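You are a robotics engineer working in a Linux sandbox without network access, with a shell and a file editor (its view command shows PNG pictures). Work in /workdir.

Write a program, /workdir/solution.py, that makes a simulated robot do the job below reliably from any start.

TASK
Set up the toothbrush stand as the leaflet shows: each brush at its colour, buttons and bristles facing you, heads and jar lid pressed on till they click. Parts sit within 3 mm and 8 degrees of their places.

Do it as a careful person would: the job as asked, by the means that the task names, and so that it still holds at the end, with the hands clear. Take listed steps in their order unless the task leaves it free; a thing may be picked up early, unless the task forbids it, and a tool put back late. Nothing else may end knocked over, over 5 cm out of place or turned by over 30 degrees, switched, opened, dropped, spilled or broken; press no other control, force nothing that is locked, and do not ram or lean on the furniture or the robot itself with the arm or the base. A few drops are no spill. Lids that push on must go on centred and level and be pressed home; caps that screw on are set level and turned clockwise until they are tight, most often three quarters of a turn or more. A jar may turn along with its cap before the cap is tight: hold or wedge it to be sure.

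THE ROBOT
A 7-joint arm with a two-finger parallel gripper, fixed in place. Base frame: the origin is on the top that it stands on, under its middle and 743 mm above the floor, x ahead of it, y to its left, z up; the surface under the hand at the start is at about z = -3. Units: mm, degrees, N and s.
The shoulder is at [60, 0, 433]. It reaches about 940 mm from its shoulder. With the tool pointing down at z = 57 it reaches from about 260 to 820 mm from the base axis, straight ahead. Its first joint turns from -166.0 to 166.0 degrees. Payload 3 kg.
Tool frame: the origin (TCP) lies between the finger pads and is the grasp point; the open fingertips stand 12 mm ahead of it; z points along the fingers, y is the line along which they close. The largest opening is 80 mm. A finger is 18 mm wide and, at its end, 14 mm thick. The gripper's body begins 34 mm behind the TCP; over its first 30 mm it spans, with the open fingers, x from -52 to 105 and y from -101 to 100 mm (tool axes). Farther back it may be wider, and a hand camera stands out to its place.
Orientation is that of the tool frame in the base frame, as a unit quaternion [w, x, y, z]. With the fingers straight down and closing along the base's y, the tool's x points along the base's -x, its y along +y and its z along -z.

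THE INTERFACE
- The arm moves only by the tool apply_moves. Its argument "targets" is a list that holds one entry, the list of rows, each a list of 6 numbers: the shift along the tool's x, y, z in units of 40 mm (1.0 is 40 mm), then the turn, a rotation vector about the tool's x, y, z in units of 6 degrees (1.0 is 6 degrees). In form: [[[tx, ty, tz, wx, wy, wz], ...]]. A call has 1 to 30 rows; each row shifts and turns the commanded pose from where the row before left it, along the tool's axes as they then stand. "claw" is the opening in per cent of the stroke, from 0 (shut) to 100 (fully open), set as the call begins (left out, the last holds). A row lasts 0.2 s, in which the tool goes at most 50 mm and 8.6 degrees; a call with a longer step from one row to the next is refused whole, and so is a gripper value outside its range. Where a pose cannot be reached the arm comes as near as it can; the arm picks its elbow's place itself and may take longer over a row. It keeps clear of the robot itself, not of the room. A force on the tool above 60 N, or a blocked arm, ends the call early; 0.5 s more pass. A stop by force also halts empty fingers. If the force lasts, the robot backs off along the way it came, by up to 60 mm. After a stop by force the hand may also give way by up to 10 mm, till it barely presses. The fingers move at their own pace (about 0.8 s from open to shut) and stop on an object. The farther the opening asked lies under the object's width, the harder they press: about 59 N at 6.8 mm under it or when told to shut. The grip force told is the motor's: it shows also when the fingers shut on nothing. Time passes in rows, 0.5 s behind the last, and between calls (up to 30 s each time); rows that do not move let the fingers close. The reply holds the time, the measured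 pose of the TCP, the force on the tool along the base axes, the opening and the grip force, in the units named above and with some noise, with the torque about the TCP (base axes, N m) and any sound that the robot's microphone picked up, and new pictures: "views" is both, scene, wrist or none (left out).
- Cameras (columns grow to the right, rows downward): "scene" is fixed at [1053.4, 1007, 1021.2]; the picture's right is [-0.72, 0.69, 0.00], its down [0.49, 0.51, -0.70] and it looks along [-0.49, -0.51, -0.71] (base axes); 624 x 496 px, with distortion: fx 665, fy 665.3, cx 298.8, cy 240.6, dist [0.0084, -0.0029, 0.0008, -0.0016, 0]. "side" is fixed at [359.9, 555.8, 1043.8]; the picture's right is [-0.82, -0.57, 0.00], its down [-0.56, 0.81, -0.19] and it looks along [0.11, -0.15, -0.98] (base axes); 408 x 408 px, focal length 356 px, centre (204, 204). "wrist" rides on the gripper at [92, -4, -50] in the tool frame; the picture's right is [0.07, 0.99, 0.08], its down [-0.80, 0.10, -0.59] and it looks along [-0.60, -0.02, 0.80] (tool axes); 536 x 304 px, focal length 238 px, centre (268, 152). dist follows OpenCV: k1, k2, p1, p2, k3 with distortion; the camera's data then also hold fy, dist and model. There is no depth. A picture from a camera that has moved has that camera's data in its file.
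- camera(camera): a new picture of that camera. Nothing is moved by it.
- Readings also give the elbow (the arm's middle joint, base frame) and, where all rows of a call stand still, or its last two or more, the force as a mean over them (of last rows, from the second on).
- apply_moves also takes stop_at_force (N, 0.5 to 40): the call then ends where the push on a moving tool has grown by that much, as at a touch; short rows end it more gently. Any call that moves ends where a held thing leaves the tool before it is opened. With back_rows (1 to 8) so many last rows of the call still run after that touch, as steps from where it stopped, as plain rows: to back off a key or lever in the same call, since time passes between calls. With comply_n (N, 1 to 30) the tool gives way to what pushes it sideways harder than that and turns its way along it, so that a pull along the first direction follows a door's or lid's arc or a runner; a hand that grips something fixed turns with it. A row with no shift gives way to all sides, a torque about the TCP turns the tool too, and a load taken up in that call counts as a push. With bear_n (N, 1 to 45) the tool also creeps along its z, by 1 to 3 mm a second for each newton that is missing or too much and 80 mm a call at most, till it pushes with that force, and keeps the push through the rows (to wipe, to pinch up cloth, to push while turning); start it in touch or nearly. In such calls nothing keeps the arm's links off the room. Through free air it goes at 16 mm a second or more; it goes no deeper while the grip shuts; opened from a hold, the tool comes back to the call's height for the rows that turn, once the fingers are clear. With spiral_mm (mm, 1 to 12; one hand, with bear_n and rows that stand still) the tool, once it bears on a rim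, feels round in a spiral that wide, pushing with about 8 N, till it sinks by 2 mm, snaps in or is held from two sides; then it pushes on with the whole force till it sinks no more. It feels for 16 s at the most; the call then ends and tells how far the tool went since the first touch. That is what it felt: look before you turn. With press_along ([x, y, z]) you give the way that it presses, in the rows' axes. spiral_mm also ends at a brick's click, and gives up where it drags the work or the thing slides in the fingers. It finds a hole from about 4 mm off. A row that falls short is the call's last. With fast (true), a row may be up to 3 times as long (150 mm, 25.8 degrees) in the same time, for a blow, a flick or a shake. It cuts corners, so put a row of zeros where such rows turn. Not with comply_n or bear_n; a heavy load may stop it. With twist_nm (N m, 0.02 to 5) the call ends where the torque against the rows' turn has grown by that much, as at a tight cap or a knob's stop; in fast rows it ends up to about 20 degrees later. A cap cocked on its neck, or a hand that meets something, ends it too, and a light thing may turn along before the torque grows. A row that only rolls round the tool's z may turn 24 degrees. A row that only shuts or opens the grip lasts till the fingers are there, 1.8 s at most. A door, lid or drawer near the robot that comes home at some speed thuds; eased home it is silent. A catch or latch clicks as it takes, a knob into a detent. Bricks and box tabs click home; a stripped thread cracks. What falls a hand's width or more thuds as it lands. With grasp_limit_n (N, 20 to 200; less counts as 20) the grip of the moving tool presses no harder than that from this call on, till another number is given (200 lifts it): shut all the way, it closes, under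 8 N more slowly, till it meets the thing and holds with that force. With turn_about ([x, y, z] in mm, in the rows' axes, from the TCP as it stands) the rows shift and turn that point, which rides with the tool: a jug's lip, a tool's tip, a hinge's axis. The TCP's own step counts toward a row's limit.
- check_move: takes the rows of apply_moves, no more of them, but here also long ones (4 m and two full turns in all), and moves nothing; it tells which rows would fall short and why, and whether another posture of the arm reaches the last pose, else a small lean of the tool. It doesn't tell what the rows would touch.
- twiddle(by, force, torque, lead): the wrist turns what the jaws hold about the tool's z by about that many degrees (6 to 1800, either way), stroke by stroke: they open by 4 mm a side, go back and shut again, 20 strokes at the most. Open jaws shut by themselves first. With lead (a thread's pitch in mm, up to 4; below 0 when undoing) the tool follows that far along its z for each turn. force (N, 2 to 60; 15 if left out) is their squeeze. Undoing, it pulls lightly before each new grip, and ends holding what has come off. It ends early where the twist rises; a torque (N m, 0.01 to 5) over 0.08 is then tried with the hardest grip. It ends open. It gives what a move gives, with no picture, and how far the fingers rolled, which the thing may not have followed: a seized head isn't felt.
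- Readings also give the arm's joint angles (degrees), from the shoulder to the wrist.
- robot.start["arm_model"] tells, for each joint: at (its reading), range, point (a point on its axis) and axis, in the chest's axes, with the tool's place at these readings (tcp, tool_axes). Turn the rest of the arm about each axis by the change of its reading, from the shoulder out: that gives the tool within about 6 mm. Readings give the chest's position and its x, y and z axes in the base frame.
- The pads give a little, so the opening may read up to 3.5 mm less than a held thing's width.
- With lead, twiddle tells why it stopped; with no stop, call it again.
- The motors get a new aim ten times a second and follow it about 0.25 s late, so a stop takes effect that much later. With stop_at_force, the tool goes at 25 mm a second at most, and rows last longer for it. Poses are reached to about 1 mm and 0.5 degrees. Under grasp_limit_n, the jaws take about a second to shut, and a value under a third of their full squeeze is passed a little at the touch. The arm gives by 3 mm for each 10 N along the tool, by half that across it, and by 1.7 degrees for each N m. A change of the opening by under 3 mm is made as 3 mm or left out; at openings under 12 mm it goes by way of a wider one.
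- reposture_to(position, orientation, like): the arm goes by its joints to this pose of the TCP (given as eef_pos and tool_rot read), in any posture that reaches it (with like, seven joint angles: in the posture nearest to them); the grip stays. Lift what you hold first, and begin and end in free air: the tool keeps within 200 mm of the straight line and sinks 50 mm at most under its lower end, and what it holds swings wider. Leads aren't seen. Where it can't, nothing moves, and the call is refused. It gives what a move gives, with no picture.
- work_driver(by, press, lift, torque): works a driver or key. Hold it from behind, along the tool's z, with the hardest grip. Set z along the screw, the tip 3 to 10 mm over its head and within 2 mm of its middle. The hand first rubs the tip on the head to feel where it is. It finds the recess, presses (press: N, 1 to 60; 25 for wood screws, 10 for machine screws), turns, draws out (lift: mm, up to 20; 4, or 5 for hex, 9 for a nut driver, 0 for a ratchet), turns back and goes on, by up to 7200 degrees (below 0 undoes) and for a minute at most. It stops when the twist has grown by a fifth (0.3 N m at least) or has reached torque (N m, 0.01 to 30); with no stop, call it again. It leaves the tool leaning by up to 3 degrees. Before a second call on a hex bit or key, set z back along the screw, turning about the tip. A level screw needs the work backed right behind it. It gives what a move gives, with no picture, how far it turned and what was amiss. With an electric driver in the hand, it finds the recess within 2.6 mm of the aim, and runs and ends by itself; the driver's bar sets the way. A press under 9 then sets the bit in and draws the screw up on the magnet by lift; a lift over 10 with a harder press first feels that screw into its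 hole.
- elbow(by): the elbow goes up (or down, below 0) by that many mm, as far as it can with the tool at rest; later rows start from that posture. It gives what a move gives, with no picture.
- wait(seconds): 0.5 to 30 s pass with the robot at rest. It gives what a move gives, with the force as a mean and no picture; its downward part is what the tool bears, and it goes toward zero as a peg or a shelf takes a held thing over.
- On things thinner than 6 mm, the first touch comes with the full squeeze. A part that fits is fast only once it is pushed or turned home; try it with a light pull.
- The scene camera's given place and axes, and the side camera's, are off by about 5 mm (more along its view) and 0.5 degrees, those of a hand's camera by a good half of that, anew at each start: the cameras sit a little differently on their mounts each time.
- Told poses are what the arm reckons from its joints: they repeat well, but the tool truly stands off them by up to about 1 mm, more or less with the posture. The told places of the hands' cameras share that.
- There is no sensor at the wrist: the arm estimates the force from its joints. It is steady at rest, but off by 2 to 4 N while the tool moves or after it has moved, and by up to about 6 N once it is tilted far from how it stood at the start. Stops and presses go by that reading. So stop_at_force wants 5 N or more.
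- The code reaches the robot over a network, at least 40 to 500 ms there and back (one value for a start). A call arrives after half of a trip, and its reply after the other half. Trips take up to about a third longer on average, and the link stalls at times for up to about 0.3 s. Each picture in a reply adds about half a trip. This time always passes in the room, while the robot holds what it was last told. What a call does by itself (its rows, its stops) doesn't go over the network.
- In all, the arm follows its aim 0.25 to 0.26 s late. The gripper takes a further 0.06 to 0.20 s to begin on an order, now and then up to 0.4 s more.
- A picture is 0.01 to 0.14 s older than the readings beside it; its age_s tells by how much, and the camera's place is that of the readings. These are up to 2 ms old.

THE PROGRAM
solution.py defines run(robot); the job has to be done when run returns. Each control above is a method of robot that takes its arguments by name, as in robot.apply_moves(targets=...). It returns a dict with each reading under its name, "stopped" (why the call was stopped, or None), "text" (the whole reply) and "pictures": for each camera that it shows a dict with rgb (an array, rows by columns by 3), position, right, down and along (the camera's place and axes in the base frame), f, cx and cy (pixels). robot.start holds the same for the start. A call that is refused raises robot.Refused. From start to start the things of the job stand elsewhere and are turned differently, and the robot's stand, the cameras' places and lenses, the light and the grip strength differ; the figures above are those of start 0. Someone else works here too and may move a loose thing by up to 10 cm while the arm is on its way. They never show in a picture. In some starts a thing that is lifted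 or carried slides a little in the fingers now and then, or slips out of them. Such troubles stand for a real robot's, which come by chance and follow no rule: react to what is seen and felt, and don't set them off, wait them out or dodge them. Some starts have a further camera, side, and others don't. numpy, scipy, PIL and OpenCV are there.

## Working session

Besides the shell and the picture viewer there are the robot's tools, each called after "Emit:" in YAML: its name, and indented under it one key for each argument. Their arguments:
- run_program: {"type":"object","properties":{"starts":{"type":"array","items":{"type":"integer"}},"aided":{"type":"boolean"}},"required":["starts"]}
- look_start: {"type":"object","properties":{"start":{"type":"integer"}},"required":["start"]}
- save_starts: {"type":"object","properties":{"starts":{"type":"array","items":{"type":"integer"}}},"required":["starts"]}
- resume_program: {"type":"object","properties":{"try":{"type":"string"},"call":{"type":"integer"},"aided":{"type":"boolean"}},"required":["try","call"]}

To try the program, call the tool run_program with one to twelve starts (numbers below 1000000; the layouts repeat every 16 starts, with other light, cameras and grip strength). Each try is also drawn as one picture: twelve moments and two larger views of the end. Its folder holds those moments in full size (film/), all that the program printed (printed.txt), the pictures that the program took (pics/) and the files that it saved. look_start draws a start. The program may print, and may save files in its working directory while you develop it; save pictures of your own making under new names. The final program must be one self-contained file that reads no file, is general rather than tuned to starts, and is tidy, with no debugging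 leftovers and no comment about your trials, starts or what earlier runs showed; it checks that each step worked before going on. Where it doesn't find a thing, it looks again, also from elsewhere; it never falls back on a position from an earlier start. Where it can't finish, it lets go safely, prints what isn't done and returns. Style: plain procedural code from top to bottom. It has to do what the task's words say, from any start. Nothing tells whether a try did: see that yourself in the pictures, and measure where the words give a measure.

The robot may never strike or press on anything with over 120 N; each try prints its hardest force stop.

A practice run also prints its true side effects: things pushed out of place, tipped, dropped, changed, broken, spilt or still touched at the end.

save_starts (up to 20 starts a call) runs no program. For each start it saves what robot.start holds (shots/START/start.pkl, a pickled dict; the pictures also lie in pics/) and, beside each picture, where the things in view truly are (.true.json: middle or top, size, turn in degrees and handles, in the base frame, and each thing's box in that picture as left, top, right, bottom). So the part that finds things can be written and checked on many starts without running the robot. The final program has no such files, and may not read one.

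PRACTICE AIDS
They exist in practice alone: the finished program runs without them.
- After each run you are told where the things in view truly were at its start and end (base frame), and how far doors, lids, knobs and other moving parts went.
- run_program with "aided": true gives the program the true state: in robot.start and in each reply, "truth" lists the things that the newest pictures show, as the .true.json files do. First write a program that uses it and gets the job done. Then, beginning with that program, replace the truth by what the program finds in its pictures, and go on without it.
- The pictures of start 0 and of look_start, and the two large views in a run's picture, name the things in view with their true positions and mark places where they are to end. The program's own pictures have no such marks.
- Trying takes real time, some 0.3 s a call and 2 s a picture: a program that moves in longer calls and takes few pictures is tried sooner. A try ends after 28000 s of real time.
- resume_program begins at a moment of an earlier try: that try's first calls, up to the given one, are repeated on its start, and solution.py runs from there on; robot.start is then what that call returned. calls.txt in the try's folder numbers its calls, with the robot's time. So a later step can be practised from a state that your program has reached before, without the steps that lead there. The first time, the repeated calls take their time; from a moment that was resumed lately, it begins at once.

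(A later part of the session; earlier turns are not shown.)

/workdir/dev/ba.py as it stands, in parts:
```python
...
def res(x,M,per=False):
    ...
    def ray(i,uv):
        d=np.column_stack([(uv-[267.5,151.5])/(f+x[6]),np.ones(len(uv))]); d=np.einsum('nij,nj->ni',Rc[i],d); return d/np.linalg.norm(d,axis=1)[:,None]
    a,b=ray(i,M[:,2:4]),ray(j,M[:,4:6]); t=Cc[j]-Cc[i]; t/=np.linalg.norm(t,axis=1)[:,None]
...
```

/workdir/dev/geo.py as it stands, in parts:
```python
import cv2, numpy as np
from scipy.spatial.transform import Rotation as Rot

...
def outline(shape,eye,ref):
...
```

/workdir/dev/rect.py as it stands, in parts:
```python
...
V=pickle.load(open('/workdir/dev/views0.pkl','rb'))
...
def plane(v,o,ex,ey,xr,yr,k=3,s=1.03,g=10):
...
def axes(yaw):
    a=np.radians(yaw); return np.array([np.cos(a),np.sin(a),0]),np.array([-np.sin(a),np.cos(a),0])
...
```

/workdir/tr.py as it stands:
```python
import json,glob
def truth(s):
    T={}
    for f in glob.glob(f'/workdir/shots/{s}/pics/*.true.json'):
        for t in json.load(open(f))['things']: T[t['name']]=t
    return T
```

```bash
cd /workdir; grep -v -e '^chest' -e '^elbow' -e '^joint' runs/004_start0/printed.txt
```

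```text
go err [ 0.2 -0.7 -0.2] [0.18 0.18 0.02] None [39.7, 20.3, -2.3, 142.9, 3.5, 16.8, -0.8] [-2.1, 2.4, -0.8] 2.3
go [ 0.24 -0.69  0.2 ] [-0.25  0.04 -0.02] None [-2.1, 2.4, -0.8] None 2.3
zero [ 0.2  -0.47 -0.1 ] [-0.22 -0.07  0.09] None [-2.1, 2.4, -0.6] [-2.13, 2.46, -0.8] 3.4
zero [ 0.2  -0.47 -0.1 ] [-0.22 -0.07  0.09] None [-2.2, 2.4, -0.7] [-2.14, 2.48, -0.79] 4.4
zero [ 0.2  -0.47 -0.1 ] [-0.22 -0.07  0.09] None [-2.1, 2.6, -1.0] [-2.16, 2.49, -0.78] 5.5
wait [ 0.2  -0.47 -0.1 ] [-0.22 -0.07  0.09] None [-2.2, 2.5, -0.7] [-2.15, 2.51, -0.75] 7.3
wait [ 0.2  -0.47 -0.1 ] [-0.22 -0.07  0.09] None [-2.1, 2.5, -0.6] [-2.16, 2.49, -0.73] 9.1
x+.3 [ 0.2  -0.47 -0.1 ] [-0.22 -0.07  0.09] None [-2.0, 2.7, -0.7] None 10.1
x+.3 [ 0.2  -0.47 -0.1 ] [-0.22 -0.07  0.09] None [-2.2, 2.5, -0.8] None 11.1
x+.3 [ 0.2  -0.47 -0.1 ] [-0.22 -0.07  0.09] None [-2.2, 2.5, -0.7] None 12.2
x+.3 [1.57 0.37 0.1 ] [-0.22 -0.07  0.09] None [0.1, 2.5, 0.9] None 13.2
x+.3 [1.49 0.31 0.1 ] [-0.22 -0.07  0.09] None [-0.1, 2.6, 1.0] None 14.3
x-.3 [1.49 0.31 0.1 ] [-0.22 -0.07  0.09] None [0.0, 2.6, 1.1] None 15.3
x-.3 [1.49 0.31 0.1 ] [-0.22 -0.07  0.09] None [-0.1, 2.6, 1.0] None 16.4
x-.3 [1.49 0.31 0.1 ] [-0.22 -0.07  0.09] None [0.2, 2.4, 0.8] None 17.4
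x-.3 [ 0.5  -0.02  0.2 ] [-0.22 -0.07  0.09] None [-1.0, 2.3, 1.7] None 18.4
x-.3 [ 0.5  -0.02  0.1 ] [-0.22 -0.07  0.09] None [-0.9, 2.2, 1.7] None 19.4
y+.5 s [ 0.5  -0.02  0.1 ] [-0.22 -0.07  0.09] None [-1.2, 2.4, 1.7] [-1.08, 2.34, 1.63] 21.2
y+.5 s [-0.    1.22  0.1 ] [-0.22 -0.07  0.09] None [-0.9, 1.9, 1.3] [-1.13, 1.91, 1.2] 23.1
y+.5 s [-0.08  1.16  0.1 ] [-0.22 -0.07  0.09] None [-1.1, 1.9, 1.2] [-1.15, 1.88, 1.19] 24.9
y+.5 s [0.15 2.06 0.  ] [-0.22 -0.07  0.09] None [-1.1, 0.8, 0.9] [-1.15, 0.81, 0.88] 26.7
z+5 [-0.11  2.24  4.9 ] [-0.22 -0.07  0.09] None [-1.4, 1.4, 1.9] None 28.6
z+5 [0.08 2.5  9.7 ] [-0.22 -0.07  0.09] None [-0.9, 3.9, 0.9] None 30.4
z+5 [-0.17  1.47 14.7 ] [-0.22 -0.07  0.09] None [-0.3, 2.6, -0.5] None 32.3
z+5 [ 0.07  1.64 19.7 ] [-0.22 -0.07  0.09] None [-1.6, 1.3, 0.5] None 34.1
z+5 f [ 0.24  1.75 25.1 ] [-0.22 -0.07  0.09] None [0.0, 1.8, 0.8] None 35.3
z+5 f [ 0.1   1.78 29.6 ] [-0.22 -0.07  0.09] None [0.2, 1.9, 1.2] None 36.5
z+5 f [-0.15  1.61 34.9 ] [-0.22 -0.07  0.09] None [0.5, 2.4, 2.4] None 37.7
z+5 f [-0.1   1.88 40.4 ] [-0.22 -0.07  0.09] None [0.3, 2.8, 0.6] None 39.0
go err [-0.8 -0.3  0.5] [-0.29 -0.21  0.02] None [35.8, 38.3, -1.0, 137.8, 3.5, 4.0, -3.5] [-0.5, 0.5, 0.2] 40.7
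go [ 0.83  0.21 -0.5 ] [ 0.36 -0.01 -0.02] None [-0.5, 0.5, 0.2] None 40.7
touch [ 0.64 -0.04 18.1 ] [ 0.36 -0.01 -0.02] stopped in row 15: the force on the tool changed by as much as was asked; the commanded pose now lies on the row's line, as far along as the tool got [0.0, 1.2, 0.7] None 44.5
clock: 44.5
eef_pos: [439.5, 254.6, 26.9]
tool_rot: [0.001, -0.301, 0.954, -0.003]
ft_force: [0.0, 1.2, 0.7]
torque: [-0.15, -0.18, 0.04]
finger_gap: 0.0
grip_force: 40.3
stopped in row 15: the force on the tool changed by as much as was asked; the commanded pose now lies on the row's line, as far along as the tool got
wait [ 0.64 -0.04 18.1 ] [ 0.36 -0.01 -0.02] None [-1.4, 0.7, 4.2] [-0.39, 1.29, 1.0] 46.3
zero [ 0.64 -0.04 18.1 ] [ 0.36 -0.01 -0.02] None [-0.1, 1.4, 0.6] [-0.41, 1.31, 0.92] 47.6
z+2 [ 0.64 -0.04 18.2 ] [ 0.36 -0.01 -0.02] None [-1.8, 0.3, 5.9] [-1.78, 0.33, 5.84] 49.0
z+2 [ 0.64 -0.04 18.3 ] [ 0.22  0.07 -0.02] None [-3.4, -1.4, 11.7] [-3.48, -1.15, 11.69] 50.4
z+2 [ 0.42 -0.07 18.3 ] [ 0.22  0.07 -0.02] None [-4.5, -1.9, 17.1] [-4.6, -2.0, 16.97] 51.8
z+2 [-0.16 -0.11 18.3 ] [ 0.14 -0.07 -0.02] None [-5.3, -2.6, 22.0] [-5.4, -2.57, 22.16] 53.2
zero [-0.16 -0.11 18.3 ] [ 0.14 -0.07 -0.02] None [-5.5, -2.6, 22.2] [-5.36, -2.55, 22.13] 54.5
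bear [-0.22 -0.03 18.3 ] [ 0.14 -0.07 -0.02] None [-7.0, -3.3, 29.9] [-6.87, -3.28, 29.32] 56.9
clock: 56.9
eef_pos: [440.2, 255.1, 26.7]
tool_rot: [0.001, -0.301, 0.954, -0.001]
ft_force: [-7.0, -3.3, 29.9]
mean force: [-6.87, -3.28, 29.32]
torque: [-0.27, -0.01, 0.02]
finger_gap: 0.0
grip_force: 40.4
zero [-0.22 -0.03 18.3 ] [ 0.14 -0.07 -0.02] None [-7.0, -3.4, 30.1] [-6.98, -3.32, 29.93] 58.1
up [ 1.14 -0.06 -0.2 ] [ 0.22  0.07 -0.02] None [2.1, 0.7, 0.2] None 59.5
zero [ 0.86 -0.01 -0.2 ] [ 0.22  0.07 -0.02] None [2.2, 1.0, 0.1] [2.09, 0.9, 0.06] 60.8
{'stopped': None, 'text': 'would fall short: row 1, 2 (row 1: joint 7 at its end (1 is at the shoulder); short by 0.0 mm and 4.0 degrees; another posture of the arm reaches the last pose)', 'would fall short': 'row 1, 2 (row 1: joint 7 at its end (1 is at the shoulder); short by 0.0 mm and 4.0 degrees; another posture of the arm reaches the last pose)', 'pictures': {}}
```

```bash
cd /workdir/dev && cat > rect2.py <<'E'
from rect import *
def sv(s,c='scene'):
    p=pickle.load(open(f'/workdir/shots/{s}/start.pkl','rb'))['pictures'][c]
    return dict(rgb=p['rgb'],C=p['position'],R=np.column_stack([p['right'],p['down'],p['along']]),f=p['f'],fy=p.get('fy',p['f']),cx=p['cx'],cy=p['cy'])
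O=[plane(v,[0,0,100],*axes(0),(-350,300),(-250,300),k=0.9,s=1,g=50) for v in (V[15],sv(4),sv(2,'side'))]
ex,ey=axes(-171); up=ey*np.sin(np.radians(27))+np.array([0,0,np.cos(np.radians(27))])
o=np.array([382,46,-3.])-ey*96
O+=[plane(v,o,ex,up,(-250,250),(-50,373),k=1.17,s=1,g=50) for v in (sv(0),V[8],V[1])]
O=[cv2.resize(o,(585,495)) for o in O]
cv2.imwrite('/workdir/v/a.png',np.vstack([np.hstack(O[:3]),np.hstack(O[3:])]))
E
python3 rect2.py
```

```text
(no output)
```

View /workdir/v/a.png

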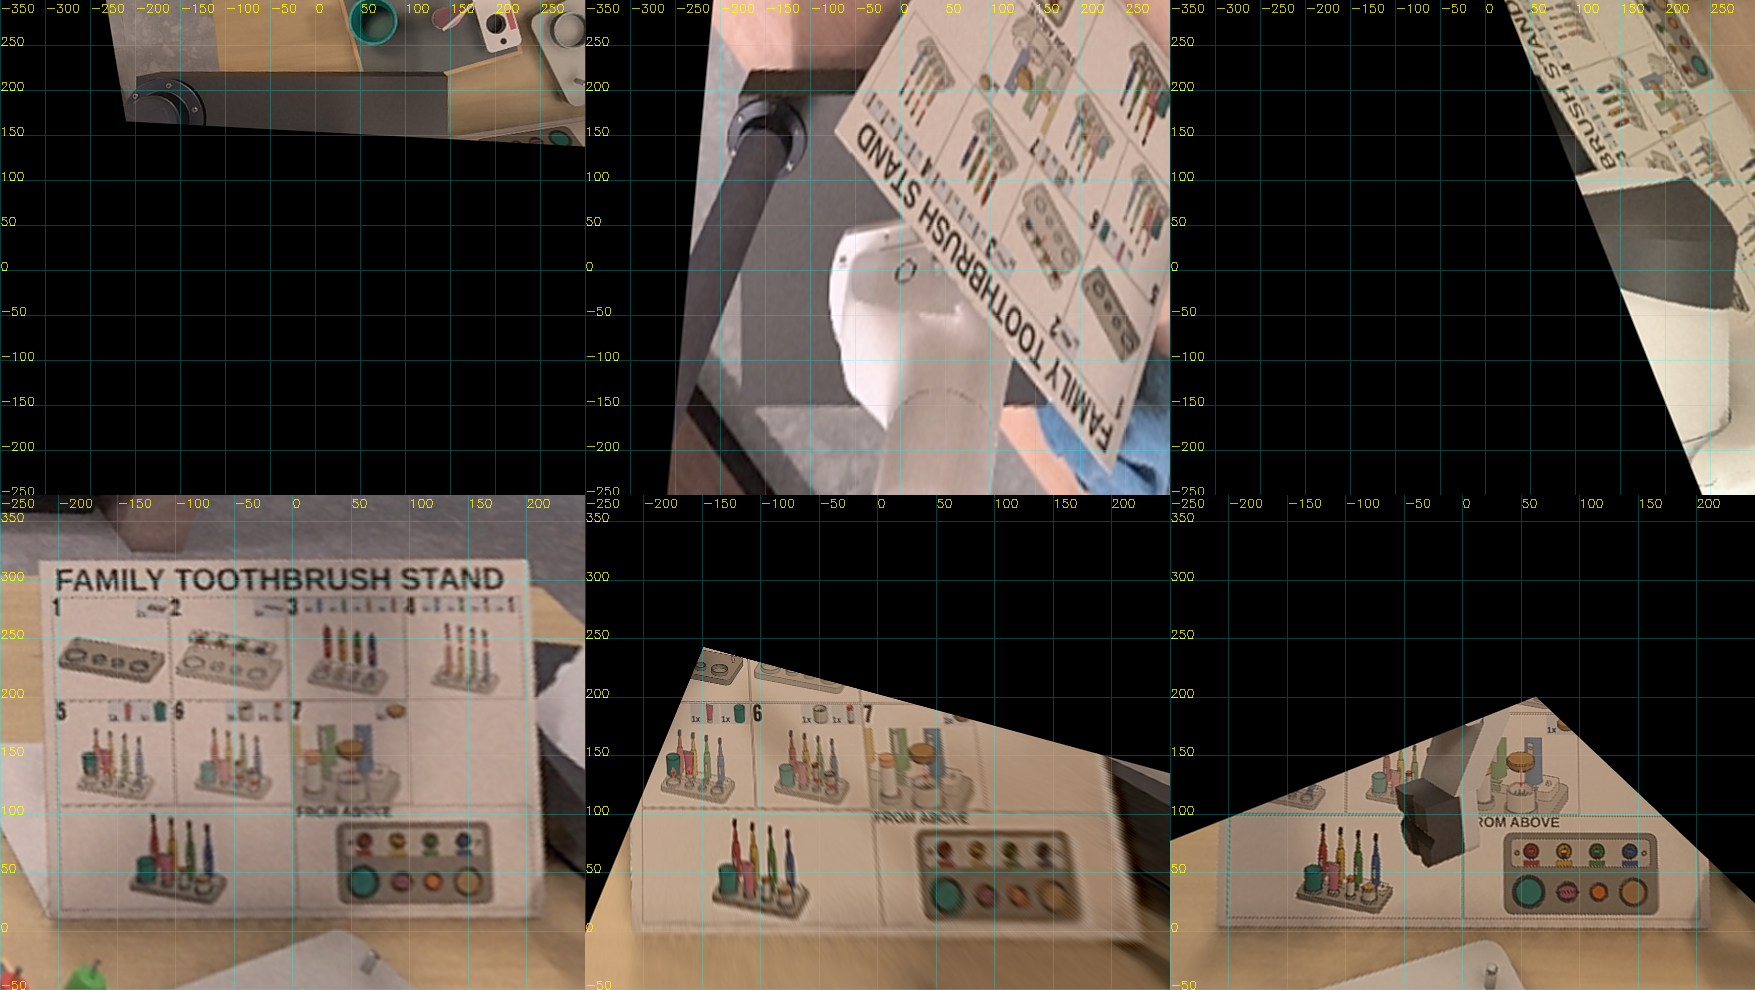

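```bash
mkdir -p /workdir/src && cd /workdir/src && cat > 10_shapes.py <<'E'
"""Sets up the family toothbrush stand in the leaflet's order.

The hand camera surveys the table and is calibrated from those pictures. Every part is found
by its colour, measured by fitting its outline, gripped in a way that clears its neighbours,
measured again in the fingers, set down by feel and checked in a last picture.
Units are mm, degrees and N. A pose is a 4 x 4 matrix.
"""
import cv2
import numpy as np
from scipy.ndimage import maximum_filter
from scipy.optimize import least_squares
from scipy.spatial.transform import Rotation


class Trouble(Exception):
    """A step did not work."""


# ---------------------------------------------------------------- poses

def frame(position=(0, 0, 0), yaw=0.0, pitch=0.0, roll=0.0):
    pose = np.eye(4)
    pose[:3, :3] = Rotation.from_euler("ZYX", [yaw, pitch, roll], degrees=True).as_matrix()
    pose[:3, 3] = position
    return pose


def tool_frame(position, side, lean=0.0):
    """Fingers down, the camera towards the bearing `side`; a positive lean raises the camera."""
    return frame(position, side, -lean, 180)


def carry(pose, points):
    return np.asarray(points, float) @ pose[:3, :3].T + pose[:3, 3]


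def inverse(pose):
    return np.linalg.inv(pose)


def shifted(pose, by):
    moved = pose.copy()
    moved[:3, 3] += by
    return moved


def raised(pose, by):
    return shifted(pose, (0, 0, by))


def turn_of(pose):
    return Rotation.from_matrix(pose[:3, :3]).as_rotvec(degrees=True)


def small_move(step):
    """The pose of a shift and a rotation vector."""
    pose = np.eye(4)
    pose[:3, :3] = Rotation.from_rotvec(step[3:6], degrees=True).as_matrix()
    pose[:3, 3] = step[:3]
    return pose


def unit(vectors):
    return vectors / (np.linalg.norm(vectors, axis=-1, keepdims=True) + 1e-12)


def wrap(angle):
    return (angle + 180) % 360 - 180


def bearing(vector):
    return np.degrees(np.arctan2(vector[..., 1], vector[..., 0]))


def yaw_of(pose):
    return bearing(pose[:3, 0])


def tilt_of(pose):
    return np.degrees(np.arccos(np.clip(pose[2, 2], -1, 1)))


# ---------------------------------------------------------------- shapes

def solid(levels, x=0.0, y=0.0, hole=False, rims=(0, -1), paint="own"):
    """A stack of rounded rectangles, each (z, corner radius[, half core x, half core y]).

    `rims` are the levels that show as edges. A hole is cut from the solids listed before it.
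    """
    levels = np.array([list(level) + [0] * (4 - len(level)) for level in levels], float)
    return {"levels": levels, "at": np.array([x, y], float), "hole": hole, "rims": rims, "paint": paint}


def block(z0, z1, half_x, half_y, corner=0.2, **more):
    section = (corner, half_x - corner, half_y - corner)
    return solid([(z0, *section), (z1, *section)], **more)


def rod(z0, z1, radius, **more):
    return solid([(z0, radius), (z1, radius)], **more)


# The parts at their nominal size, each standing on its origin with its front towards -y.
BRUSH_COLOURS = ("red", "yellow", "green", "blue")
PLATE_TOP, RING_TOP, PIN_TOP, PIN_X, PIN_Y, RING_Y = 16.4, 26.5, 37.5, 112.0, 35.7, -31.9
RINGS = {"cup": (-92.0, 25.9), "tube": (-24.0, 15.6), "timer": (30.5, 13.6), "jar": (91.8, 22.3)}
RAIL_TOP, HOLES_X, HOLE_Y, TAG_Y = 15.2, (-87.0, -29.0, 29.0, 87.0), 2.9, -17.8
HANDLE_TOP, SHAFT_TOP, JAR_TOP, LID_PLUG, BOARD_TOP = 120.3, 137.6, 40.2, 6.0, 9.6
SHAPES = {
    "stand": [block(0, PLATE_TOP, 134.6, 69.9, 15.7)]
    + [ring for x, radius in RINGS.values() for ring in (
        rod(PLATE_TOP, RING_TOP, radius + 2.4, x=x, y=RING_Y),
        rod(PLATE_TOP, RING_TOP, radius, x=x, y=RING_Y, hole=True))]
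    + [rod(PLATE_TOP, PIN_TOP, 3.8, x=x, y=PIN_Y, paint=None) for x in (-PIN_X, PIN_X)],
    "rail": [block(0, RAIL_TOP, 122.5, 24.1, 8.1)]
    + [rod(0, RAIL_TOP, 4.2, x=x, hole=True, rims=(-1,), paint=None) for x in (-PIN_X, PIN_X)]
    + [rod(0, RAIL_TOP, 13.7, x=x, y=HOLE_Y, hole=True, rims=(-1,), paint=None) for x in HOLES_X]
    + [block(RAIL_TOP - 1, RAIL_TOP + 0.2, 13.4, 4.3, x=x, y=TAG_Y, rims=(-1,), paint="tag") for x in HOLES_X],
    "handle": [solid([(0, 12.5), (40, 12.6), (80, 12.7), (95, 12.4), (110, 11.4), (HANDLE_TOP, 8.7)]),
               rod(HANDLE_TOP, SHAFT_TOP, 2.15, rims=(-1,), paint=None),
               block(42, 86, 5.5, 1.5, y=-12.6, paint="white")],
    "head": [solid([(0, 6.0), (12, 6.0), (25, 5.2), (40, 3.0), (52, 2.6)], rims=(0,)),
             block(51, 73, 5.5, 2.2, 1.5, y=0.5, rims=(-1,)),
             block(53, 71, 4.7, 4.3, 1.0, y=-6.0, paint="white")],
    "cup": [solid([(0, 24.3), (72.3, 27.9)]),
            solid([(4, 21.4), (72.3, 24.9)], hole=True, rims=(-1,))],
    "tube": [rod(0, 18.6, 14.5, paint=None),
             solid([(18.6, 14.0, 0), (60, 8.6, 9.0), (101.3, 1.3, 19.3)], rims=(-1,)),
             block(101.3, 107.8, 21.4, 1.1, rims=(-1,), paint="white")],
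    "timer": [rod(0, 10, 12.4), rod(10, 58.8, 11.4, rims=(), paint=None), rod(58.8, 68.3, 12.4)],
    "jar": [rod(0, JAR_TOP, 21.2), rod(4, JAR_TOP, 17.8, hole=True, rims=(-1,), paint=None)],
    "lid": [rod(0, LID_PLUG, 17.5, rims=(0,), paint=None), rod(LID_PLUG, 14.2, 21.1)],
}
LEAFLET_WIDTH, LEAFLET_HEIGHT = 420.0, 270.0
ROBOT_MOUNT = [block(0, 102, 192, 203, x=-40), rod(100, 900, 48, x=-150, y=150), rod(100, 480, 95, x=50)]


def resized(shape, factor):
    return [dict(s, levels=s["levels"] * factor, at=s["at"] * factor) for s in shape]


def finger_shapes(gap):
    """The fingers in the tool frame."""
    return [piece for side in (-1, 1) for piece in (
        block(-10, 12, 9, 7, y=side * (gap / 2 + 7)),
        block(-22, -10, 10, 9, y=side * (gap / 2 + 11)),
        block(-36, -22, 11, 12, y=side * (gap / 2 + 15)))]


def hand_shape(camera):
    """The gripper's body, the box on its back, the wrist, and the camera on its strut."""
    x, y, z = camera
    return [solid([(-165, 20, 14, 82), (-100, 20, 12, 83), (-34, 8, 13, 93)]),
            block(-98, -42, 16, 22, x=-36), rod(-300, -125, 50),
            block(z - 32, z + 14, 22, 20, 4, x=x + 5, y=y / 2), block(-115, z - 8, 35, 9, x=55)]


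def section_at(piece, z):
    levels = piece["levels"]
    return [np.interp(z, levels[:, 0], levels[:, k]) for k in (1, 2, 3)]


def distance_to(shape, points):
    """Signed distance of points, given in the shape's own frame."""
    z = points[..., 2]
    nearest = np.full(z.shape, 1e3)
    for piece in shape:
        radius, half_x, half_y = section_at(piece, z)
        a = np.abs(points[..., 0] - piece["at"][0]) - half_x
        b = np.abs(points[..., 1] - piece["at"][1]) - half_y
        beside = np.hypot(np.maximum(a, 0), np.maximum(b, 0)) + np.minimum(np.maximum(a, b), 0) - radius
        below = piece["levels"][0, 0] - z
        if piece["hole"]:
            nearest = np.maximum(nearest, -np.maximum(beside, below))
        else:
            beyond = np.maximum(below, z - piece["levels"][-1, 0])
            outside = np.hypot(np.maximum(beside, 0), np.maximum(beyond, 0))
            nearest = np.minimum(nearest, outside + np.minimum(np.maximum(beside, beyond), 0))
    return nearest


def loop_of(piece, z, spacing):
    """Points round one section of a solid, and their outward directions."""
    radius, half_x, half_y = section_at(piece, z)
    count = 4 * int(np.ceil(radius * np.pi / 2 / spacing))
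    angle = (np.arange(count) + 0.5) * 2 * np.pi / count
    outward = [np.column_stack([np.cos(angle), np.sin(angle)])]
    core = [np.sign(outward[0]) * (half_x, half_y)]
    for normal in np.array([(0, 1), (0, -1), (1, 0), (-1, 0)]):
        count = int(round(2 * (half_x if normal[1] else half_y) / spacing))
        along = (2 * np.arange(count) + 1.0) / max(count, 1) - 1
        core.append((normal + np.outer(along, normal[::-1])) * (half_x, half_y))
        outward.append(np.tile(normal, (count, 1)))
    outward = np.vstack(outward)
    points = np.vstack(core) + radius * outward + piece["at"]
    return np.insert(points, 2, z, axis=1), np.insert(outward, 2, 0, axis=1)


def surface_of(shape, spacing):
    """Points all over a shape, with their normals and paints."""
    points, normals, paints = [], [], []
    for piece in shape:
        z0, z1 = piece["levels"][[0, -1], 0]
        for z in np.linspace(z0, z1, int((z1 - z0) / spacing) + 2):
            loop, outward = loop_of(piece, z, spacing)
            points.append(loop)
            normals.append(-outward if piece["hole"] else outward)
        for z, up in () if piece["hole"] else ((z0, -1), (z1, 1)):
            radius, *core = section_at(piece, z)
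            x, y = (np.linspace(-radius - half, radius + half, int(2 * (radius + half) / spacing) + 3)[1:-1]
                    for half in core)
            face = np.stack(np.meshgrid(x + piece["at"][0], y + piece["at"][1], z), -1).reshape(-1, 3)
            points.append(face[distance_to([piece], face) < 0.01])
            normals.append(np.tile((0, 0, up), (len(points[-1]), 1)))
        paints += [piece["paint"]] * (sum(map(len, points)) - len(paints))
    points, normals = np.vstack(points), np.vstack(normals)
    bare = (np.abs(distance_to(shape, points - 0.02 * normals)) < 0.1) \
        & (distance_to(shape, points + 0.1 * normals) > 0) & (distance_to(shape, points - 0.5 * normals) < 0.3)
    return points[bare], normals[bare], np.array(paints, object)[bare]


def outline_of(shape, eye, spacing):
    """Points on a shape's rims and on its contour as seen from `eye`, with the edges' directions."""
    points, directions = [], []
    for piece in shape:
        for rim in piece["rims"]:
            loop, outward = loop_of(piece, piece["levels"][rim, 0], spacing)
            points.append(loop)
            directions.append(np.cross((0, 0, 1), outward))
        z0, z1 = piece["levels"][[0, -1], 0]
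        z = np.arange(z0 + spacing / 2, z1 - spacing / 4, spacing)
        radius, half_x, half_y = section_at(piece, z)
        grows = (np.array(section_at(piece, z + 0.1)) - (radius, half_x, half_y)) / 0.1
        for side in (1, -1):
            corner = np.zeros((len(z), 2))
            for _ in range(2):
                to_eye = eye[:2] - piece["at"] - corner
                cosine = (radius + grows[0] * (eye[2] - z)) / np.linalg.norm(to_eye, axis=1)
                angle = np.radians(bearing(to_eye)) + side * np.arccos(np.clip(cosine, -1, 1))
                outward = np.column_stack([np.cos(angle), np.sin(angle)])
                corner = np.sign(outward) * np.column_stack([half_x, half_y])
            real = np.abs(cosine) < 1
            points.append(np.column_stack([piece["at"] + corner + radius[:, None] * outward, z])[real])
            slope = np.sign(outward) * grows[1:].T + grows[0][:, None] * outward
            directions.append(np.insert(slope, 2, 1, axis=1)[real])
    return np.vstack(points), np.vstack(directions)


def new_thing(name, shape, pose=None, kind=None, colour=None, spacing=3.5):
    """Anything in the room. Its pose is None while it is not known."""
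    cloud = surface_of(shape, spacing)[0]
    low, high = cloud.min(axis=0), cloud.max(axis=0)
    return {"name": name, "kind": kind, "colour": colour, "shape": shape, "pose": pose, "cloud": cloud,
            "low": low, "high": high, "middle": np.array([0, 0, high[2] / 2]) if kind else (low + high) / 2}
E
cat > 20_arm.py <<'E'


# ---------------------------------------------------------------- reach and clearance

def arm_chain(job, angles):
    """For rows of joint angles: the tool's poses, and each joint's point and axis."""
    model = job["robot"].start["arm_model"]
    turn = np.tile(np.eye(3), (len(angles), 1, 1))
    shift = np.tile(np.array(job["robot"].start["chest position"], float), (len(angles), 1))
    points, axes = [], []
    for joint, (point, axis) in enumerate(zip(np.array(model["point"]), unit(np.array(model["axis"])))):
        points.append(turn @ point + shift)
        axes.append(turn @ axis)
        change = np.outer(angles[:, joint] - model["at"][joint], axis)
        turn = turn @ Rotation.from_rotvec(change, degrees=True).as_matrix()
        shift = points[-1] - turn @ point
    tools = np.tile(np.eye(4), (len(angles), 1, 1))
    tools[:, :3, :3] = turn @ job["first_tool"][:3, :3]
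    tools[:, :3, 3] = turn @ np.array(model["tcp"]) + shift
    return tools, np.stack(points, 1), np.stack(axes, 1)


def swing_and_side(tool):
    """A tool's orientation as its swing away from straight down, and the camera's bearing before it."""
    axis = np.cross((0, 0, -1), tool[:3, 2])
    swing = unit(axis) * np.arctan2(np.linalg.norm(axis), -tool[2, 2])
    return swing, bearing(Rotation.from_rotvec(-swing).apply(tool[:3, 0]))


def postures(job, tools):
    """Elbow-up joint angles for tool poses, and the degrees left to the nearest joint's end (-99: out of reach)."""
    tools = np.array(tools)
    low, high = np.array(job["robot"].start["arm_model"]["range"]).T
    angles = np.tile([0.0, 20, 0, 120, 0, 40, 0], (len(tools), 1))
    angles[:, 0] = bearing(tools[:, :3, 3] - 210 * tools[:, :3, 2] - job["shoulder"])
    middle = (low[6] + high[6]) / 2
    angles[:, 6] = middle + wrap(angles[:, 0] + 180 - [swing_and_side(t)[1] for t in tools] - middle)
    for step in range(24):
        now, points, axes = arm_chain(job, angles)
        turn = Rotation.from_matrix(tools[:, :3, :3] @ now[:, :3, :3].transpose(0, 2, 1)).as_rotvec()
        miss = np.hstack([(tools[:, :3, 3] - now[:, :3, 3]) / 300, turn])
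        effect = np.concatenate([np.cross(axes, now[:, None, :3, 3] - points) / 300, axes], 2)
        relax = -np.radians(angles) * (0, 0, 0.5, 0, 0.25, 0, 0) * (step < 18)
        wanted = miss - np.einsum("nj,njk->nk", relax, effect)
        gram = effect.transpose(0, 2, 1) @ effect + 0.002 * np.eye(6)
        change = np.degrees(relax + (effect @ np.linalg.solve(gram, wanted[..., None]))[..., 0])
        angles += change / np.maximum(1, np.abs(change).max(axis=1, keepdims=True) / 20)
        angles[:, 3] = np.maximum(angles[:, 3], STRAIGHTEST_ELBOW - 5)
    low[3] = STRAIGHTEST_ELBOW
    spare = np.minimum(angles - low, high - angles).min(axis=1)
    return angles, np.where(np.linalg.norm(miss, axis=1) < 0.004, spare, -99)


def obstacles(job, without=()):
    """Points on everything that stands in the room."""
    skipped = [thing["name"] for thing in without] + [job["held"]["name"] if job["held"] else None]
    return np.vstack([carry(thing["pose"], thing["cloud"]) for name, thing in job["things"].items()
                      if thing["pose"] is not None and name not in skipped])


def room_round(shape, pose, cloud, enough=40.0):
    """The distance between a shape and the nearest point of a cloud, told up to `enough`."""
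    local = (cloud - pose[:3, 3]) @ pose[:3, :3]
    least = enough
    for piece in shape:
        if not piece["hole"]:
            levels = piece["levels"]
            near = local[(local[:, 2] < levels[-1, 0] + least) & (local[:, 2] > levels[0, 0] - least)]
            half = (levels[:, 1:2] + levels[:, 2:]).max(axis=0) + max(least, 0)
            near = near[(np.abs(near[:, 0] - piece["at"][0]) < half[0]) & (np.abs(near[:, 1] - piece["at"][1]) < half[1])]
            least = distance_to([piece], near).min(initial=least)
    return least


def hand_room(job, tool, gap, cloud):
    """The free room round the hand and its fingers."""
    above_table = carry(tool, job["hand"]["cloud"])[:, 2].min() - job["table"]
    return min(above_table, room_round(finger_shapes(gap) + job["hand"]["shape"], tool, cloud))


def arm_room(job, angles, cloud):
    """The free room round the forearm and the wrist, for rows of joint angles."""
    points = arm_chain(job, angles)[1]
    spine = points[:, None, 3] + np.linspace(0, 1, 7)[:, None] * (points[:, None, 4] - points[:, None, 3])
    distance = KDTree(cloud).query(spine, distance_upper_bound=150)[0]
    return np.minimum(distance, spine[..., 2] - job["table"]).min(axis=1) - ARM_RADIUS


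# ---------------------------------------------------------------- moving

def note(job, reply):
    """Keeps the newest readings."""
    w, x, y, z = reply["tool_rot"]
    job["tool"] = frame(reply["eef_pos"])
    job["tool"][:3, :3] = Rotation.from_quat([x, y, z, w]).as_matrix()
    job["reply"] = reply
    job["gap"] = reply["finger_gap"]
    job["clicks"] += "click" in reply["text"]
    return reply


def send(job, rows, **options):
    return note(job, job["robot"].apply_moves(targets=[np.array(rows, float).tolist()], **options))


def stand_still(job, rows=1, **options):
    return send(job, np.zeros((rows, 6)), **options)


def follow(job, path, **options):
    """Moves the tool through poses, a row for each. Tells whether it went all the way."""
    steps = [inverse(a) @ b for a, b in zip([job["tool"]] + path, path)]
    rows = [np.r_[step[:3, 3] / 40, turn_of(step) / 6] for step in steps]
    for first in range(0, len(rows), 30):
        if send(job, rows[first:first + 30], **options)["stopped"]:
            return False
    return True


def line(start, end, step=45.0, twist=None):
    """Poses along a straight move that begins and ends gently, at most `step` apart."""
    (swing0, side0), (swing1, side1) = swing_and_side(start), swing_and_side(end)
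    twist = wrap(side1 - side0) if twist is None else twist
    shift = end[:3, 3] - start[:3, 3]
    turn = abs(twist) + np.degrees(np.linalg.norm(swing1 - swing0))
    count = int(np.ceil(max(np.linalg.norm(shift) / step, turn / 8.3, 0.1)))
    pace = np.r_[0.5, np.ones(count - 1), 0.5]
    path = []
    for share in np.cumsum(pace) / pace.sum():
        pose = tool_frame(start[:3, 3] + share * shift, side0 + share * twist)
        pose[:3, :3] = Rotation.from_rotvec(swing0 + share * (swing1 - swing0)).as_matrix() @ pose[:3, :3]
        path.append(pose)
    return path


def go_straight(job, goal, step=45.0, **options):
    return follow(job, line(job["tool"], goal, step), **options)


def route(job, goal, gap):
    """The lowest clear path to a pose: up, across and down, turning the way that the wrist allows."""
    start = job["tool"]
    outward = [bearing(t[:3, 3] - 210 * t[:3, 2] - job["shoulder"]) for t in (start, goal)]
    roughly = wrap(outward[1] - outward[0]) - (postures(job, [goal])[0][0, 6] - job["reply"]["joint angles"][6])
    twist = roughly + wrap(swing_and_side(goal)[1] - swing_and_side(start)[1] - roughly)
    cloud = obstacles(job)

    def room(tool):
        load = room_round(job["held"]["shape"], tool @ job["grip"], cloud) if job["held"] else np.inf
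        return min(load, hand_room(job, tool, gap, cloud))

    needed = min(TRAVEL_ROOM, room(start) - 1, room(goal) - 1)
    for height in min(start[2, 3], goal[2, 3]) + np.arange(0, 420, 30):
        top = [raised(t, max(0, height - t[2, 3])) for t in (start, goal)]
        across = line(*top, step=18, twist=twist)
        away = [min(np.linalg.norm(t[:3, 3] - end[:3, 3]) for end in (start, goal)) for t in across]
        if all(room(t) >= min(TRAVEL_ROOM, needed + 0.2 * d) for t, d in zip(across, away)):
            angles, spare = postures(job, across)
            if spare.min() > -8 and arm_room(job, angles, cloud).min() > -10:
                up = line(start, top[0]) if height > start[2, 3] else []
                down = line(top[1], goal) if height > goal[2, 3] else []
                return up + line(*top, twist=twist) + down
    raise Trouble("there is no clear way for the arm")


def travel(job, goal, gap=None):
    """Goes to a pose round all that is known, setting the fingers' opening on the way."""
    options = {} if gap is None else {"claw": gap / 0.8}
    for _ in range(3):
        if not follow(job, route(job, goal, max(job["gap"], gap or 0)), **options):
            raise Trouble("the arm was stopped on its way: " + job["reply"]["stopped"])
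        miss = inverse(job["tool"]) @ goal
        if np.linalg.norm(miss[:3, 3]) < 4 and np.linalg.norm(turn_of(miss)) < 2.5:
            return
    raise Trouble("the arm fell short of its goal")
E
sed -i 's/^from scipy.spatial.transform import Rotation/from scipy.spatial import KDTree\nfrom scipy.spatial.transform import Rotation\n\nSTRAIGHTEST_ELBOW = 42.0    # the arm is not stretched beyond this angle of its middle joint\nARM_RADIUS = 85.0           # round the forearm and the wrist\nTRAVEL_ROOM = 25.0          # kept free round the hand and its load on the way/' 10_shapes.py
cat > 30_vision.py <<'E'


# ---------------------------------------------------------------- pictures

def new_view(job, picture, on_hand):
    told = np.eye(4)
    told[:3] = np.column_stack([picture[key] for key in ("right", "down", "along", "position")])
    return {"rgb": np.ascontiguousarray(picture["rgb"], np.uint8), "told": told, "on_hand": on_hand,
            "pose": told @ job["camera_error"] if on_hand else told, "tool": job["tool"], "gap": job["gap"],
            "focal": np.array([picture["f"], picture.get("fy", picture["f"])]),
            "centre": np.array([picture["cx"], picture["cy"]]) - 0.5}


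def snap(job, camera="wrist"):
    """A picture with the arm at rest."""
    reply = stand_still(job, views=camera)
    return new_view(job, reply["pictures"][camera], camera == "wrist")


def project(view, points):
    local = (points - view["pose"][:3, 3]) @ view["pose"][:3, :3]
    return local[..., :2] / np.maximum(local[..., 2:], 1e-3) * view["focal"] + view["centre"]


def rays_of(view, pixels):
    """Directions of pixels in the camera's own frame."""
    return unit(np.insert((pixels - view["centre"]) / view["focal"], 2, 1, axis=-1))


def pick_out(image, pixels, smooth=cv2.INTER_LINEAR):
    """An image's values at pixels of any array shape; zero outside it."""
    flat = np.clip(pixels, -9, 9999).reshape(-1, 2).astype(np.float32)
    padded = np.pad(flat, ((0, 1024 - len(flat) % 1024), (0, 0))).reshape(-1, 1024, 2)
    values = cv2.remap(image, padded, None, smooth)
    return values.reshape(-1, *image.shape[2:])[:len(flat)].reshape(pixels.shape[:-1] + image.shape[2:])


def open_pixels(view):
    """1 where the picture shows the room, 0 at its border and where the fingers are."""
    if "open" not in view:
        view["open"] = np.pad(np.ones(np.subtract(view["rgb"].shape[:2], 6), np.float32), 3)
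        for piece in finger_shapes(view["gap"]) if view["on_hand"] else ():
            corners = np.vstack([loop_of(piece, z, 50)[0] for z in piece["levels"][:, 0]])
            hull = cv2.convexHull(project(view, carry(view["tool"], corners)).round().astype(np.int32))
            cv2.fillConvexPoly(view["open"], hull, 0)
            cv2.polylines(view["open"], [hull], True, 0, 7)
    return view["open"]


def view_pose(job, target, side, lean, distance):
    """The tool pose from which the hand camera sees a point, clear of the fingers."""
    tool = tool_frame((0, 0, 0), side, lean)
    return shifted(tool, target - carry(tool @ job["mount"], distance * unit(np.array([0, -0.12, 1]))))


def table_grid(middle, reach, z, spacing):
    steps = np.arange(-reach, reach + 0.1, spacing)
    return np.stack(np.meshgrid(middle[0] + steps, middle[1] + steps, z), -1)[:, :, 0]


# ---------------------------------------------------------------- calibrating the hand camera

def matched_features(views):
    """Features that two pictures share: the pictures' numbers and the two directions of sight."""
    sift = cv2.SIFT_create(contrastThreshold=0.015, enable_precise_upscale=True)
    for view in views:
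        if "features" not in view:
            mask = cv2.erode(open_pixels(view), np.ones((15, 15))).astype(np.uint8)
            spots, looks = sift.detectAndCompute(cv2.cvtColor(view["rgb"], cv2.COLOR_RGB2GRAY), mask)
            view["features"] = rays_of(view, np.reshape([spot.pt for spot in spots], (-1, 2))), looks
    pairs, rays = [], []
    for (i, (rays_i, looks_i)), (j, (rays_j, looks_j)) in combinations(enumerate(v["features"] for v in views), 2):
        if min(len(rays_i), len(rays_j)) > 2:
            for best, second in cv2.BFMatcher().knnMatch(looks_i, looks_j, k=2):
                if best.distance < 0.75 * second.distance:
                    pairs.append((i, j))
                    rays.append((rays_i[best.queryIdx], rays_j[best.trainIdx]))
    return np.reshape(pairs, (-1, 2)).astype(int), np.reshape(rays, (-1, 2, 3))


def crossings(cameras, pairs, rays):
    """For pairs of sight lines: the angle by which they miss each other, where they meet, and how steeply."""
    a, b = (np.einsum("nij,nj->ni", cameras[pairs[:, k], :3, :3], rays[:, k]) for k in (0, 1))
    origin = cameras[pairs[:, 0], :3, 3]
    base = cameras[pairs[:, 1], :3, 3] - origin
    normal = np.cross(a, b)
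    miss = (normal * base).sum(1) / np.sqrt((np.cross(a, base) ** 2 + np.cross(b, base) ** 2).sum(1) + 1e-9)
    along = (np.cross(base, b) * normal).sum(1) / ((normal ** 2).sum(1) + 1e-9)
    return miss, origin + along[:, None] * a, np.linalg.norm(normal, axis=1) * np.sign(along)


def calibrate(job, views):
    """Finds how the hand camera truly sits and corrects the views. Gives the features' places."""
    pairs, rays = matched_features(views)
    told = np.array([view["told"] for view in views])
    focal = views[0]["focal"][0]
    likely = np.tile([0.4, 0.4, 0.4, 0.06, 0.06, 0.06], (len(views) + 1, 1))
    likely[0] = 3, 3, 4, 0.4, 0.4, 0.4

    def cameras(errors):
        mount, *arm = (small_move(e) for e in errors.reshape(-1, 6) * likely[:len(errors) // 6])
        return told @ mount @ (np.array(arm) if arm else np.eye(4))

    def misfit(errors, used, noise):
        miss = crossings(cameras(errors), pairs[used], rays[used])[0] * focal / noise
        return np.r_[np.sign(miss) * np.sqrt(np.log1p(miss ** 2)), errors]

    errors = np.zeros(6)
    for limit, noise, size in ((8, 1.5, 6), (3, 0.5, 6), (1.5, 0.3, likely.size)):
        used = np.abs(crossings(cameras(errors), pairs, rays)[0]) * focal < limit
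        errors = least_squares(misfit, np.pad(errors, (0, size - len(errors))), args=(used, noise), max_nfev=20).x
    job["camera_error"] = small_move(errors[:6] * likely[0])
    for view, pose in zip(views, cameras(errors)):
        view["pose"] = pose
        del view["open"]
        open_pixels(view)
    miss, places, steepness = crossings(cameras(errors), pairs, rays)
    return places[(np.abs(miss) * focal < 0.7) & (steepness > 0.15)]


# ---------------------------------------------------------------- measuring by outlines

def hidden(things, points, eye):
    """Which points lie behind one of the things."""
    behind = np.zeros(len(points), bool)
    for thing in things:
        to_local = inverse(thing["pose"])
        start = carry(to_local, points)
        way = carry(to_local, eye) - start
        length, way = np.linalg.norm(way, axis=1), unit(way) + 1e-9
        walls = np.stack([(thing["low"] - start) / way, (thing["high"] - start) / way])
        enter, leave = np.maximum(walls.min(0).max(1), 0.6), np.minimum(walls.max(0).min(1), length)
        through = np.flatnonzero((enter < leave) & ~behind)
        if len(through):
            depth = enter[through, None] + np.outer((leave - enter)[through], np.linspace(0, 1, 28) ** 1.5)
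            samples = start[through, None] + depth[..., None] * way[through, None]
            behind[through] = distance_to(thing["shape"], samples).min(axis=1) < -0.25
    return behind


def others(job, *things):
    """The things with known places, apart from these."""
    names = [thing["name"] for thing in things]
    return [t for name, t in job["things"].items() if name not in names and t["pose"] is not None]


def nearest_edges(view, pixels, normals, reach):
    """How far along each normal the most likely edge lies, and how clear it is (0 to 1)."""
    steps = np.arange(-reach - 1, reach + 1.01, 0.25)
    across = pixels[:, None] + normals[:, None] * steps[:, None]
    along = (normals[:, ::-1] * (0.8, -0.8))[:, None]
    image = view["rgb"].astype(np.float32)
    profile = sum(pick_out(image, across + k * along, cv2.INTER_CUBIC) for k in (-1, 0, 1)) / 3
    slope = np.linalg.norm(profile[:, 4:] - profile[:, :-4], axis=2)
    before, here, after = slope[:, :-2], slope[:, 1:-1], slope[:, 2:]
    peak = here * ((here > before) & (here >= after))
    offset = steps[3:-3] + 0.125 * (before - after) / np.minimum(before - 2 * here + after, -1e-6) * (peak > 0)
    best = np.arange(len(pixels)), (np.minimum(peak, 50) * np.exp(-1.4 * (offset / reach) ** 2)).argmax(axis=1)
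    return offset[best], np.clip((peak[best] - 5) / 20, 0, 1)


def fit_outline(job, thing, pose, views, slack, axes=None, reaches=(3, 2, 1.5, 1, 1)):
    """Moves a pose till the thing's outline lies on the pictures' edges.

    `slack` is the likely error of the pose along and about `axes`, then of the size in per cent.
    Gives the pose, the share of the outline that met an edge, and the size factor.
    """
    axes = frame(pose[:3, 3]) if axes is None else axes
    slack = np.maximum(np.pad(np.array(slack, float), (0, 7 - len(slack))), 1e-3)
    change, support = np.zeros(7), 0.0

    def moved(by):
        return axes @ small_move(by) @ inverse(axes) @ pose

    def drawn(view, points, by):
        return project(view, carry(moved(by), points * (1 + by[6] / 100)))

    for number, reach in enumerate(reaches):
        if number % 2 == 0:
            outlines = [(view, *visible_outline(job, thing, moved(change), view)) for view in views]
            outlines = [outline for outline in outlines if len(outline[1]) > 5]
            if not outlines:
                return pose, 0.0, 1.0
        effects, offsets, weights = [], [], []
        for view, points, directions in outlines:
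            pixels = drawn(view, points, change)
            normals = unit(drawn(view, points + 0.1 * directions, change) - pixels)[:, ::-1] * (1, -1)
            offset, weight = nearest_edges(view, pixels, normals, reach)
            effects.append(np.column_stack([((drawn(view, points, change + nudge) - pixels) * normals).sum(1) * 100
                                            for nudge in np.eye(7) / 100]))
            offsets.append(offset)
            weights.append(weight)
        effect, offset, weight = np.vstack(effects), np.concatenate(offsets), np.concatenate(weights)
        step = np.zeros(7)
        for _ in range(6):
            trust = weight / (1 + ((offset - effect @ step) / (0.35 * reach)) ** 2)
            step = np.linalg.solve(effect.T @ (effect * trust[:, None]) + np.diag(slack ** -2),
                                   effect.T @ (trust * offset) - change / slack ** 2)
        change += step
        support = np.mean(np.minimum(3 * weight, 1) * (np.abs(offset - effect @ step) < 0.7))
    return moved(change), support, 1 + change[6] / 100


def visible_outline(job, thing, pose, view):
    """The part of a thing's outline that a picture can show, in the thing's own frame."""
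    eye = view["pose"][:3, 3]
    pixel = np.linalg.norm(carry(pose, thing["middle"]) - eye) / view["focal"][0]
    points, directions = outline_of(thing["shape"], carry(inverse(pose), eye), max(1.0, 2 * pixel))
    placed = carry(pose, points)
    shown = pick_out(open_pixels(view), project(view, placed)) > 0.99
    shown[shown] = ~hidden(others(job, thing) + [dict(thing, pose=pose)], placed[shown], eye)
    return points[shown], directions[shown]
E
sed -i 's/^import cv2$/from itertools import combinations, product\n\nimport cv2/' 10_shapes.py
cat > 40_survey.py <<'E'


# ---------------------------------------------------------------- the survey

def new_job(robot):
    job = {"robot": robot, "clicks": 0, "held": None, "grip": None, "table": 0.0, "size": 1.0,
           "camera_error": np.eye(4), "things": {"robot": new_thing("robot", ROBOT_MOUNT, np.eye(4), spacing=14)}}
    note(job, robot.start)
    job["first_tool"] = job["tool"]
    job["shoulder"] = np.add(robot.start["chest position"], robot.start["arm_model"]["point"][0])
    job["mount"] = inverse(job["tool"]) @ new_view(job, robot.start["pictures"]["wrist"], True)["told"]
    job["hand"] = new_thing("hand", hand_shape(job["mount"][:3, 3]), spacing=25)
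    return job


def edge_field(views, grid):
    """The edges that the pictures agree on in a level plane, as doubled directions."""
    field, seen = 0, 0
    for view in views:
        pixels = project(view, grid)
        flat = cv2.GaussianBlur(np.log(pick_out(view["rgb"], pixels) + np.float32(20)), None, 0.7)
        shown = cv2.erode(pick_out(open_pixels(view), pixels), np.ones((5, 5)))
        doubled = ((cv2.Sobel(flat, -1, 1, 0) + 1j * cv2.Sobel(flat, -1, 0, 1)) ** 2).sum(axis=2)
        field, seen = field + shown * doubled / (np.abs(doubled) + 0.1), seen + shown
    return field / np.maximum(seen, 1)


def spot_stand(views, middle):
    """The pose at which the stand's top edges match the pictures best, and how well."""
    spacing, half = 2.5, 66
    grid = table_grid(middle, 500, 17.0, spacing)
    field = edge_field(views, grid)
    field = cv2.GaussianBlur(np.dstack([field.real, field.imag]).astype(np.float32), None, 1.0)
    loops = [loop_of(piece, PLATE_TOP, spacing) for piece in SHAPES["stand"] if not piece["hole"]]
    points, outward = (np.vstack(column) for column in zip(*loops))
    best = (-1.0, None)
    for yaw in range(0, 360, 3):
        pattern = np.zeros((2 * half + 1, 2 * half + 1, 2), np.float32)
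        column, row = (carry(frame(yaw=yaw), points)[:, :2] / spacing + half).round().astype(int).T
        doubled = 2 * np.radians(bearing(outward) + yaw)
        np.add.at(pattern, (row, column), np.column_stack([np.cos(doubled), np.sin(doubled)]) / len(points))
        _, match, _, (column, row) = cv2.minMaxLoc(cv2.matchTemplate(field, pattern, cv2.TM_CCORR))
        if match > best[0]:
            best = match, frame((*grid[row + half, column + half, :2], 17.0 - PLATE_TOP - 3), yaw)
    return best[1], best[0]
E
cat > ../dev/t_stand.py <<'E'
import sys,pickle,glob,time,types
sys.path.insert(0,'/workdir')
from tr import truth
for f in sorted(glob.glob('/workdir/src/[1-4]*.py')): exec(open(f).read())
np.set_printoptions(precision=2,suppress=True,linewidth=170)
for s in [0,1,2,3,4,5,6,7,8,9,11,12,13,14,15]:
    st=pickle.load(open(f'/workdir/shots/{s}/start.pkl','rb')); job=new_job(types.SimpleNamespace(start=st))
    v=new_view(job,st['pictures']['scene'],False); e,a=v['pose'][:3,3],v['pose'][:3,2]; mid=e-a*e[2]/a[2]
    t=time.time(); T,m=spot_stand([v],mid); tr=truth(s)['toothbrush stand']
    q,sp=postures(job,[job['tool']])
    print(s,mid[:2]-tr['centre'][:2],round(m,2),T[:2,3]-tr['centre'][:2],round(wrap(yaw_of(T)-tr['yaw'])),round(time.time()-t,1),q.round(),sp)
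E
python3 ../dev/t_stand.py
```

```text
0 [-73.67   4.3 ] 0.56 [-11.17  -8.2 ] 1 0.9 [[ 64.  -4.  -0. 143.   0.  41.  64.]] [31.34]
1 [  8.76 -26.21] 0.72 [11.26  3.79] 1 0.8 [[ 23. -11.   0. 148.  -0.  44.  23.]] [26.43]
2 [-38.79 -13.49] 0.61 [-23.79   4.01] 0 0.9 [[  0. -60.  -0. 155.   1. 125.   2.]] [19.17]
3 [ 29.5  -10.43] 0.6 [24.5   7.07] 1 0.8 [[ -2.  -5.  -0. 143.   0.  42.  -2.]] [31.2]
4 [139.74 -24.81] 0.64 [ 7.24 -7.31] 1 0.9 [[ 39.   3.  -0. 133.  -0.  44.  39.]] [40.75]
5 [37.55 -9.24] 0.67 [-4.95 20.76] 1 0.8 [[ -3.  -6.  -0. 151.   0.  35.  -3.]] [23.1]
6 [  62.16 -136.49] 0.7 [-2.84  1.01] 1 0.9 [[ 35.   6.  -0. 135.  -0.  39.  35.]] [39.06]
7 [ -7.75 -48.34] 0.7 [9.75 6.66] -1 0.9 [[  2.  -2.   0. 152.  -0.  30.   2.]] [22.46]
8 [ 34.99 -77.19] 0.69 [ 7.49 15.31] -1 0.8 [[ 72.  10.  -0. 137.  -0.  32.  73.]] [36.75]
9 [12.01 36.6 ] 0.63 [12.01  6.6 ] 1 0.8 [[ 17.   7.  -0. 141.  -0.  32.  17.]] [32.57]
11 [-81.72  54.09] 0.67 [3.28 4.09] 1 0.8 [[ 63. -18.   0. 153.  -0.  45.  63.]] [21.23]
12 [-92.88  15.62] 0.63 [4.62 5.62] -1 0.9 [[-19.  -9.  -0. 149.   0.  40. -19.]] [24.61]
13 [141.19 -35.46] 0.66 [11.19 -7.96] -1 0.8 [[ -8. -20.  -0. 155.   0.  45.  -8.]] [18.95]
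14 [32.34  3.18] 0.61 [4.84 0.68] 0 0.8 [[ 30. -10.  -0. 147.   0.  44.  30.]] [27.36]
15 [-32.41 -47.97] 0.66 [15.09  4.53] 0 0.9 [[ 64.  -4.  -0. 153.   0.  31.  64.]] [20.76]
```

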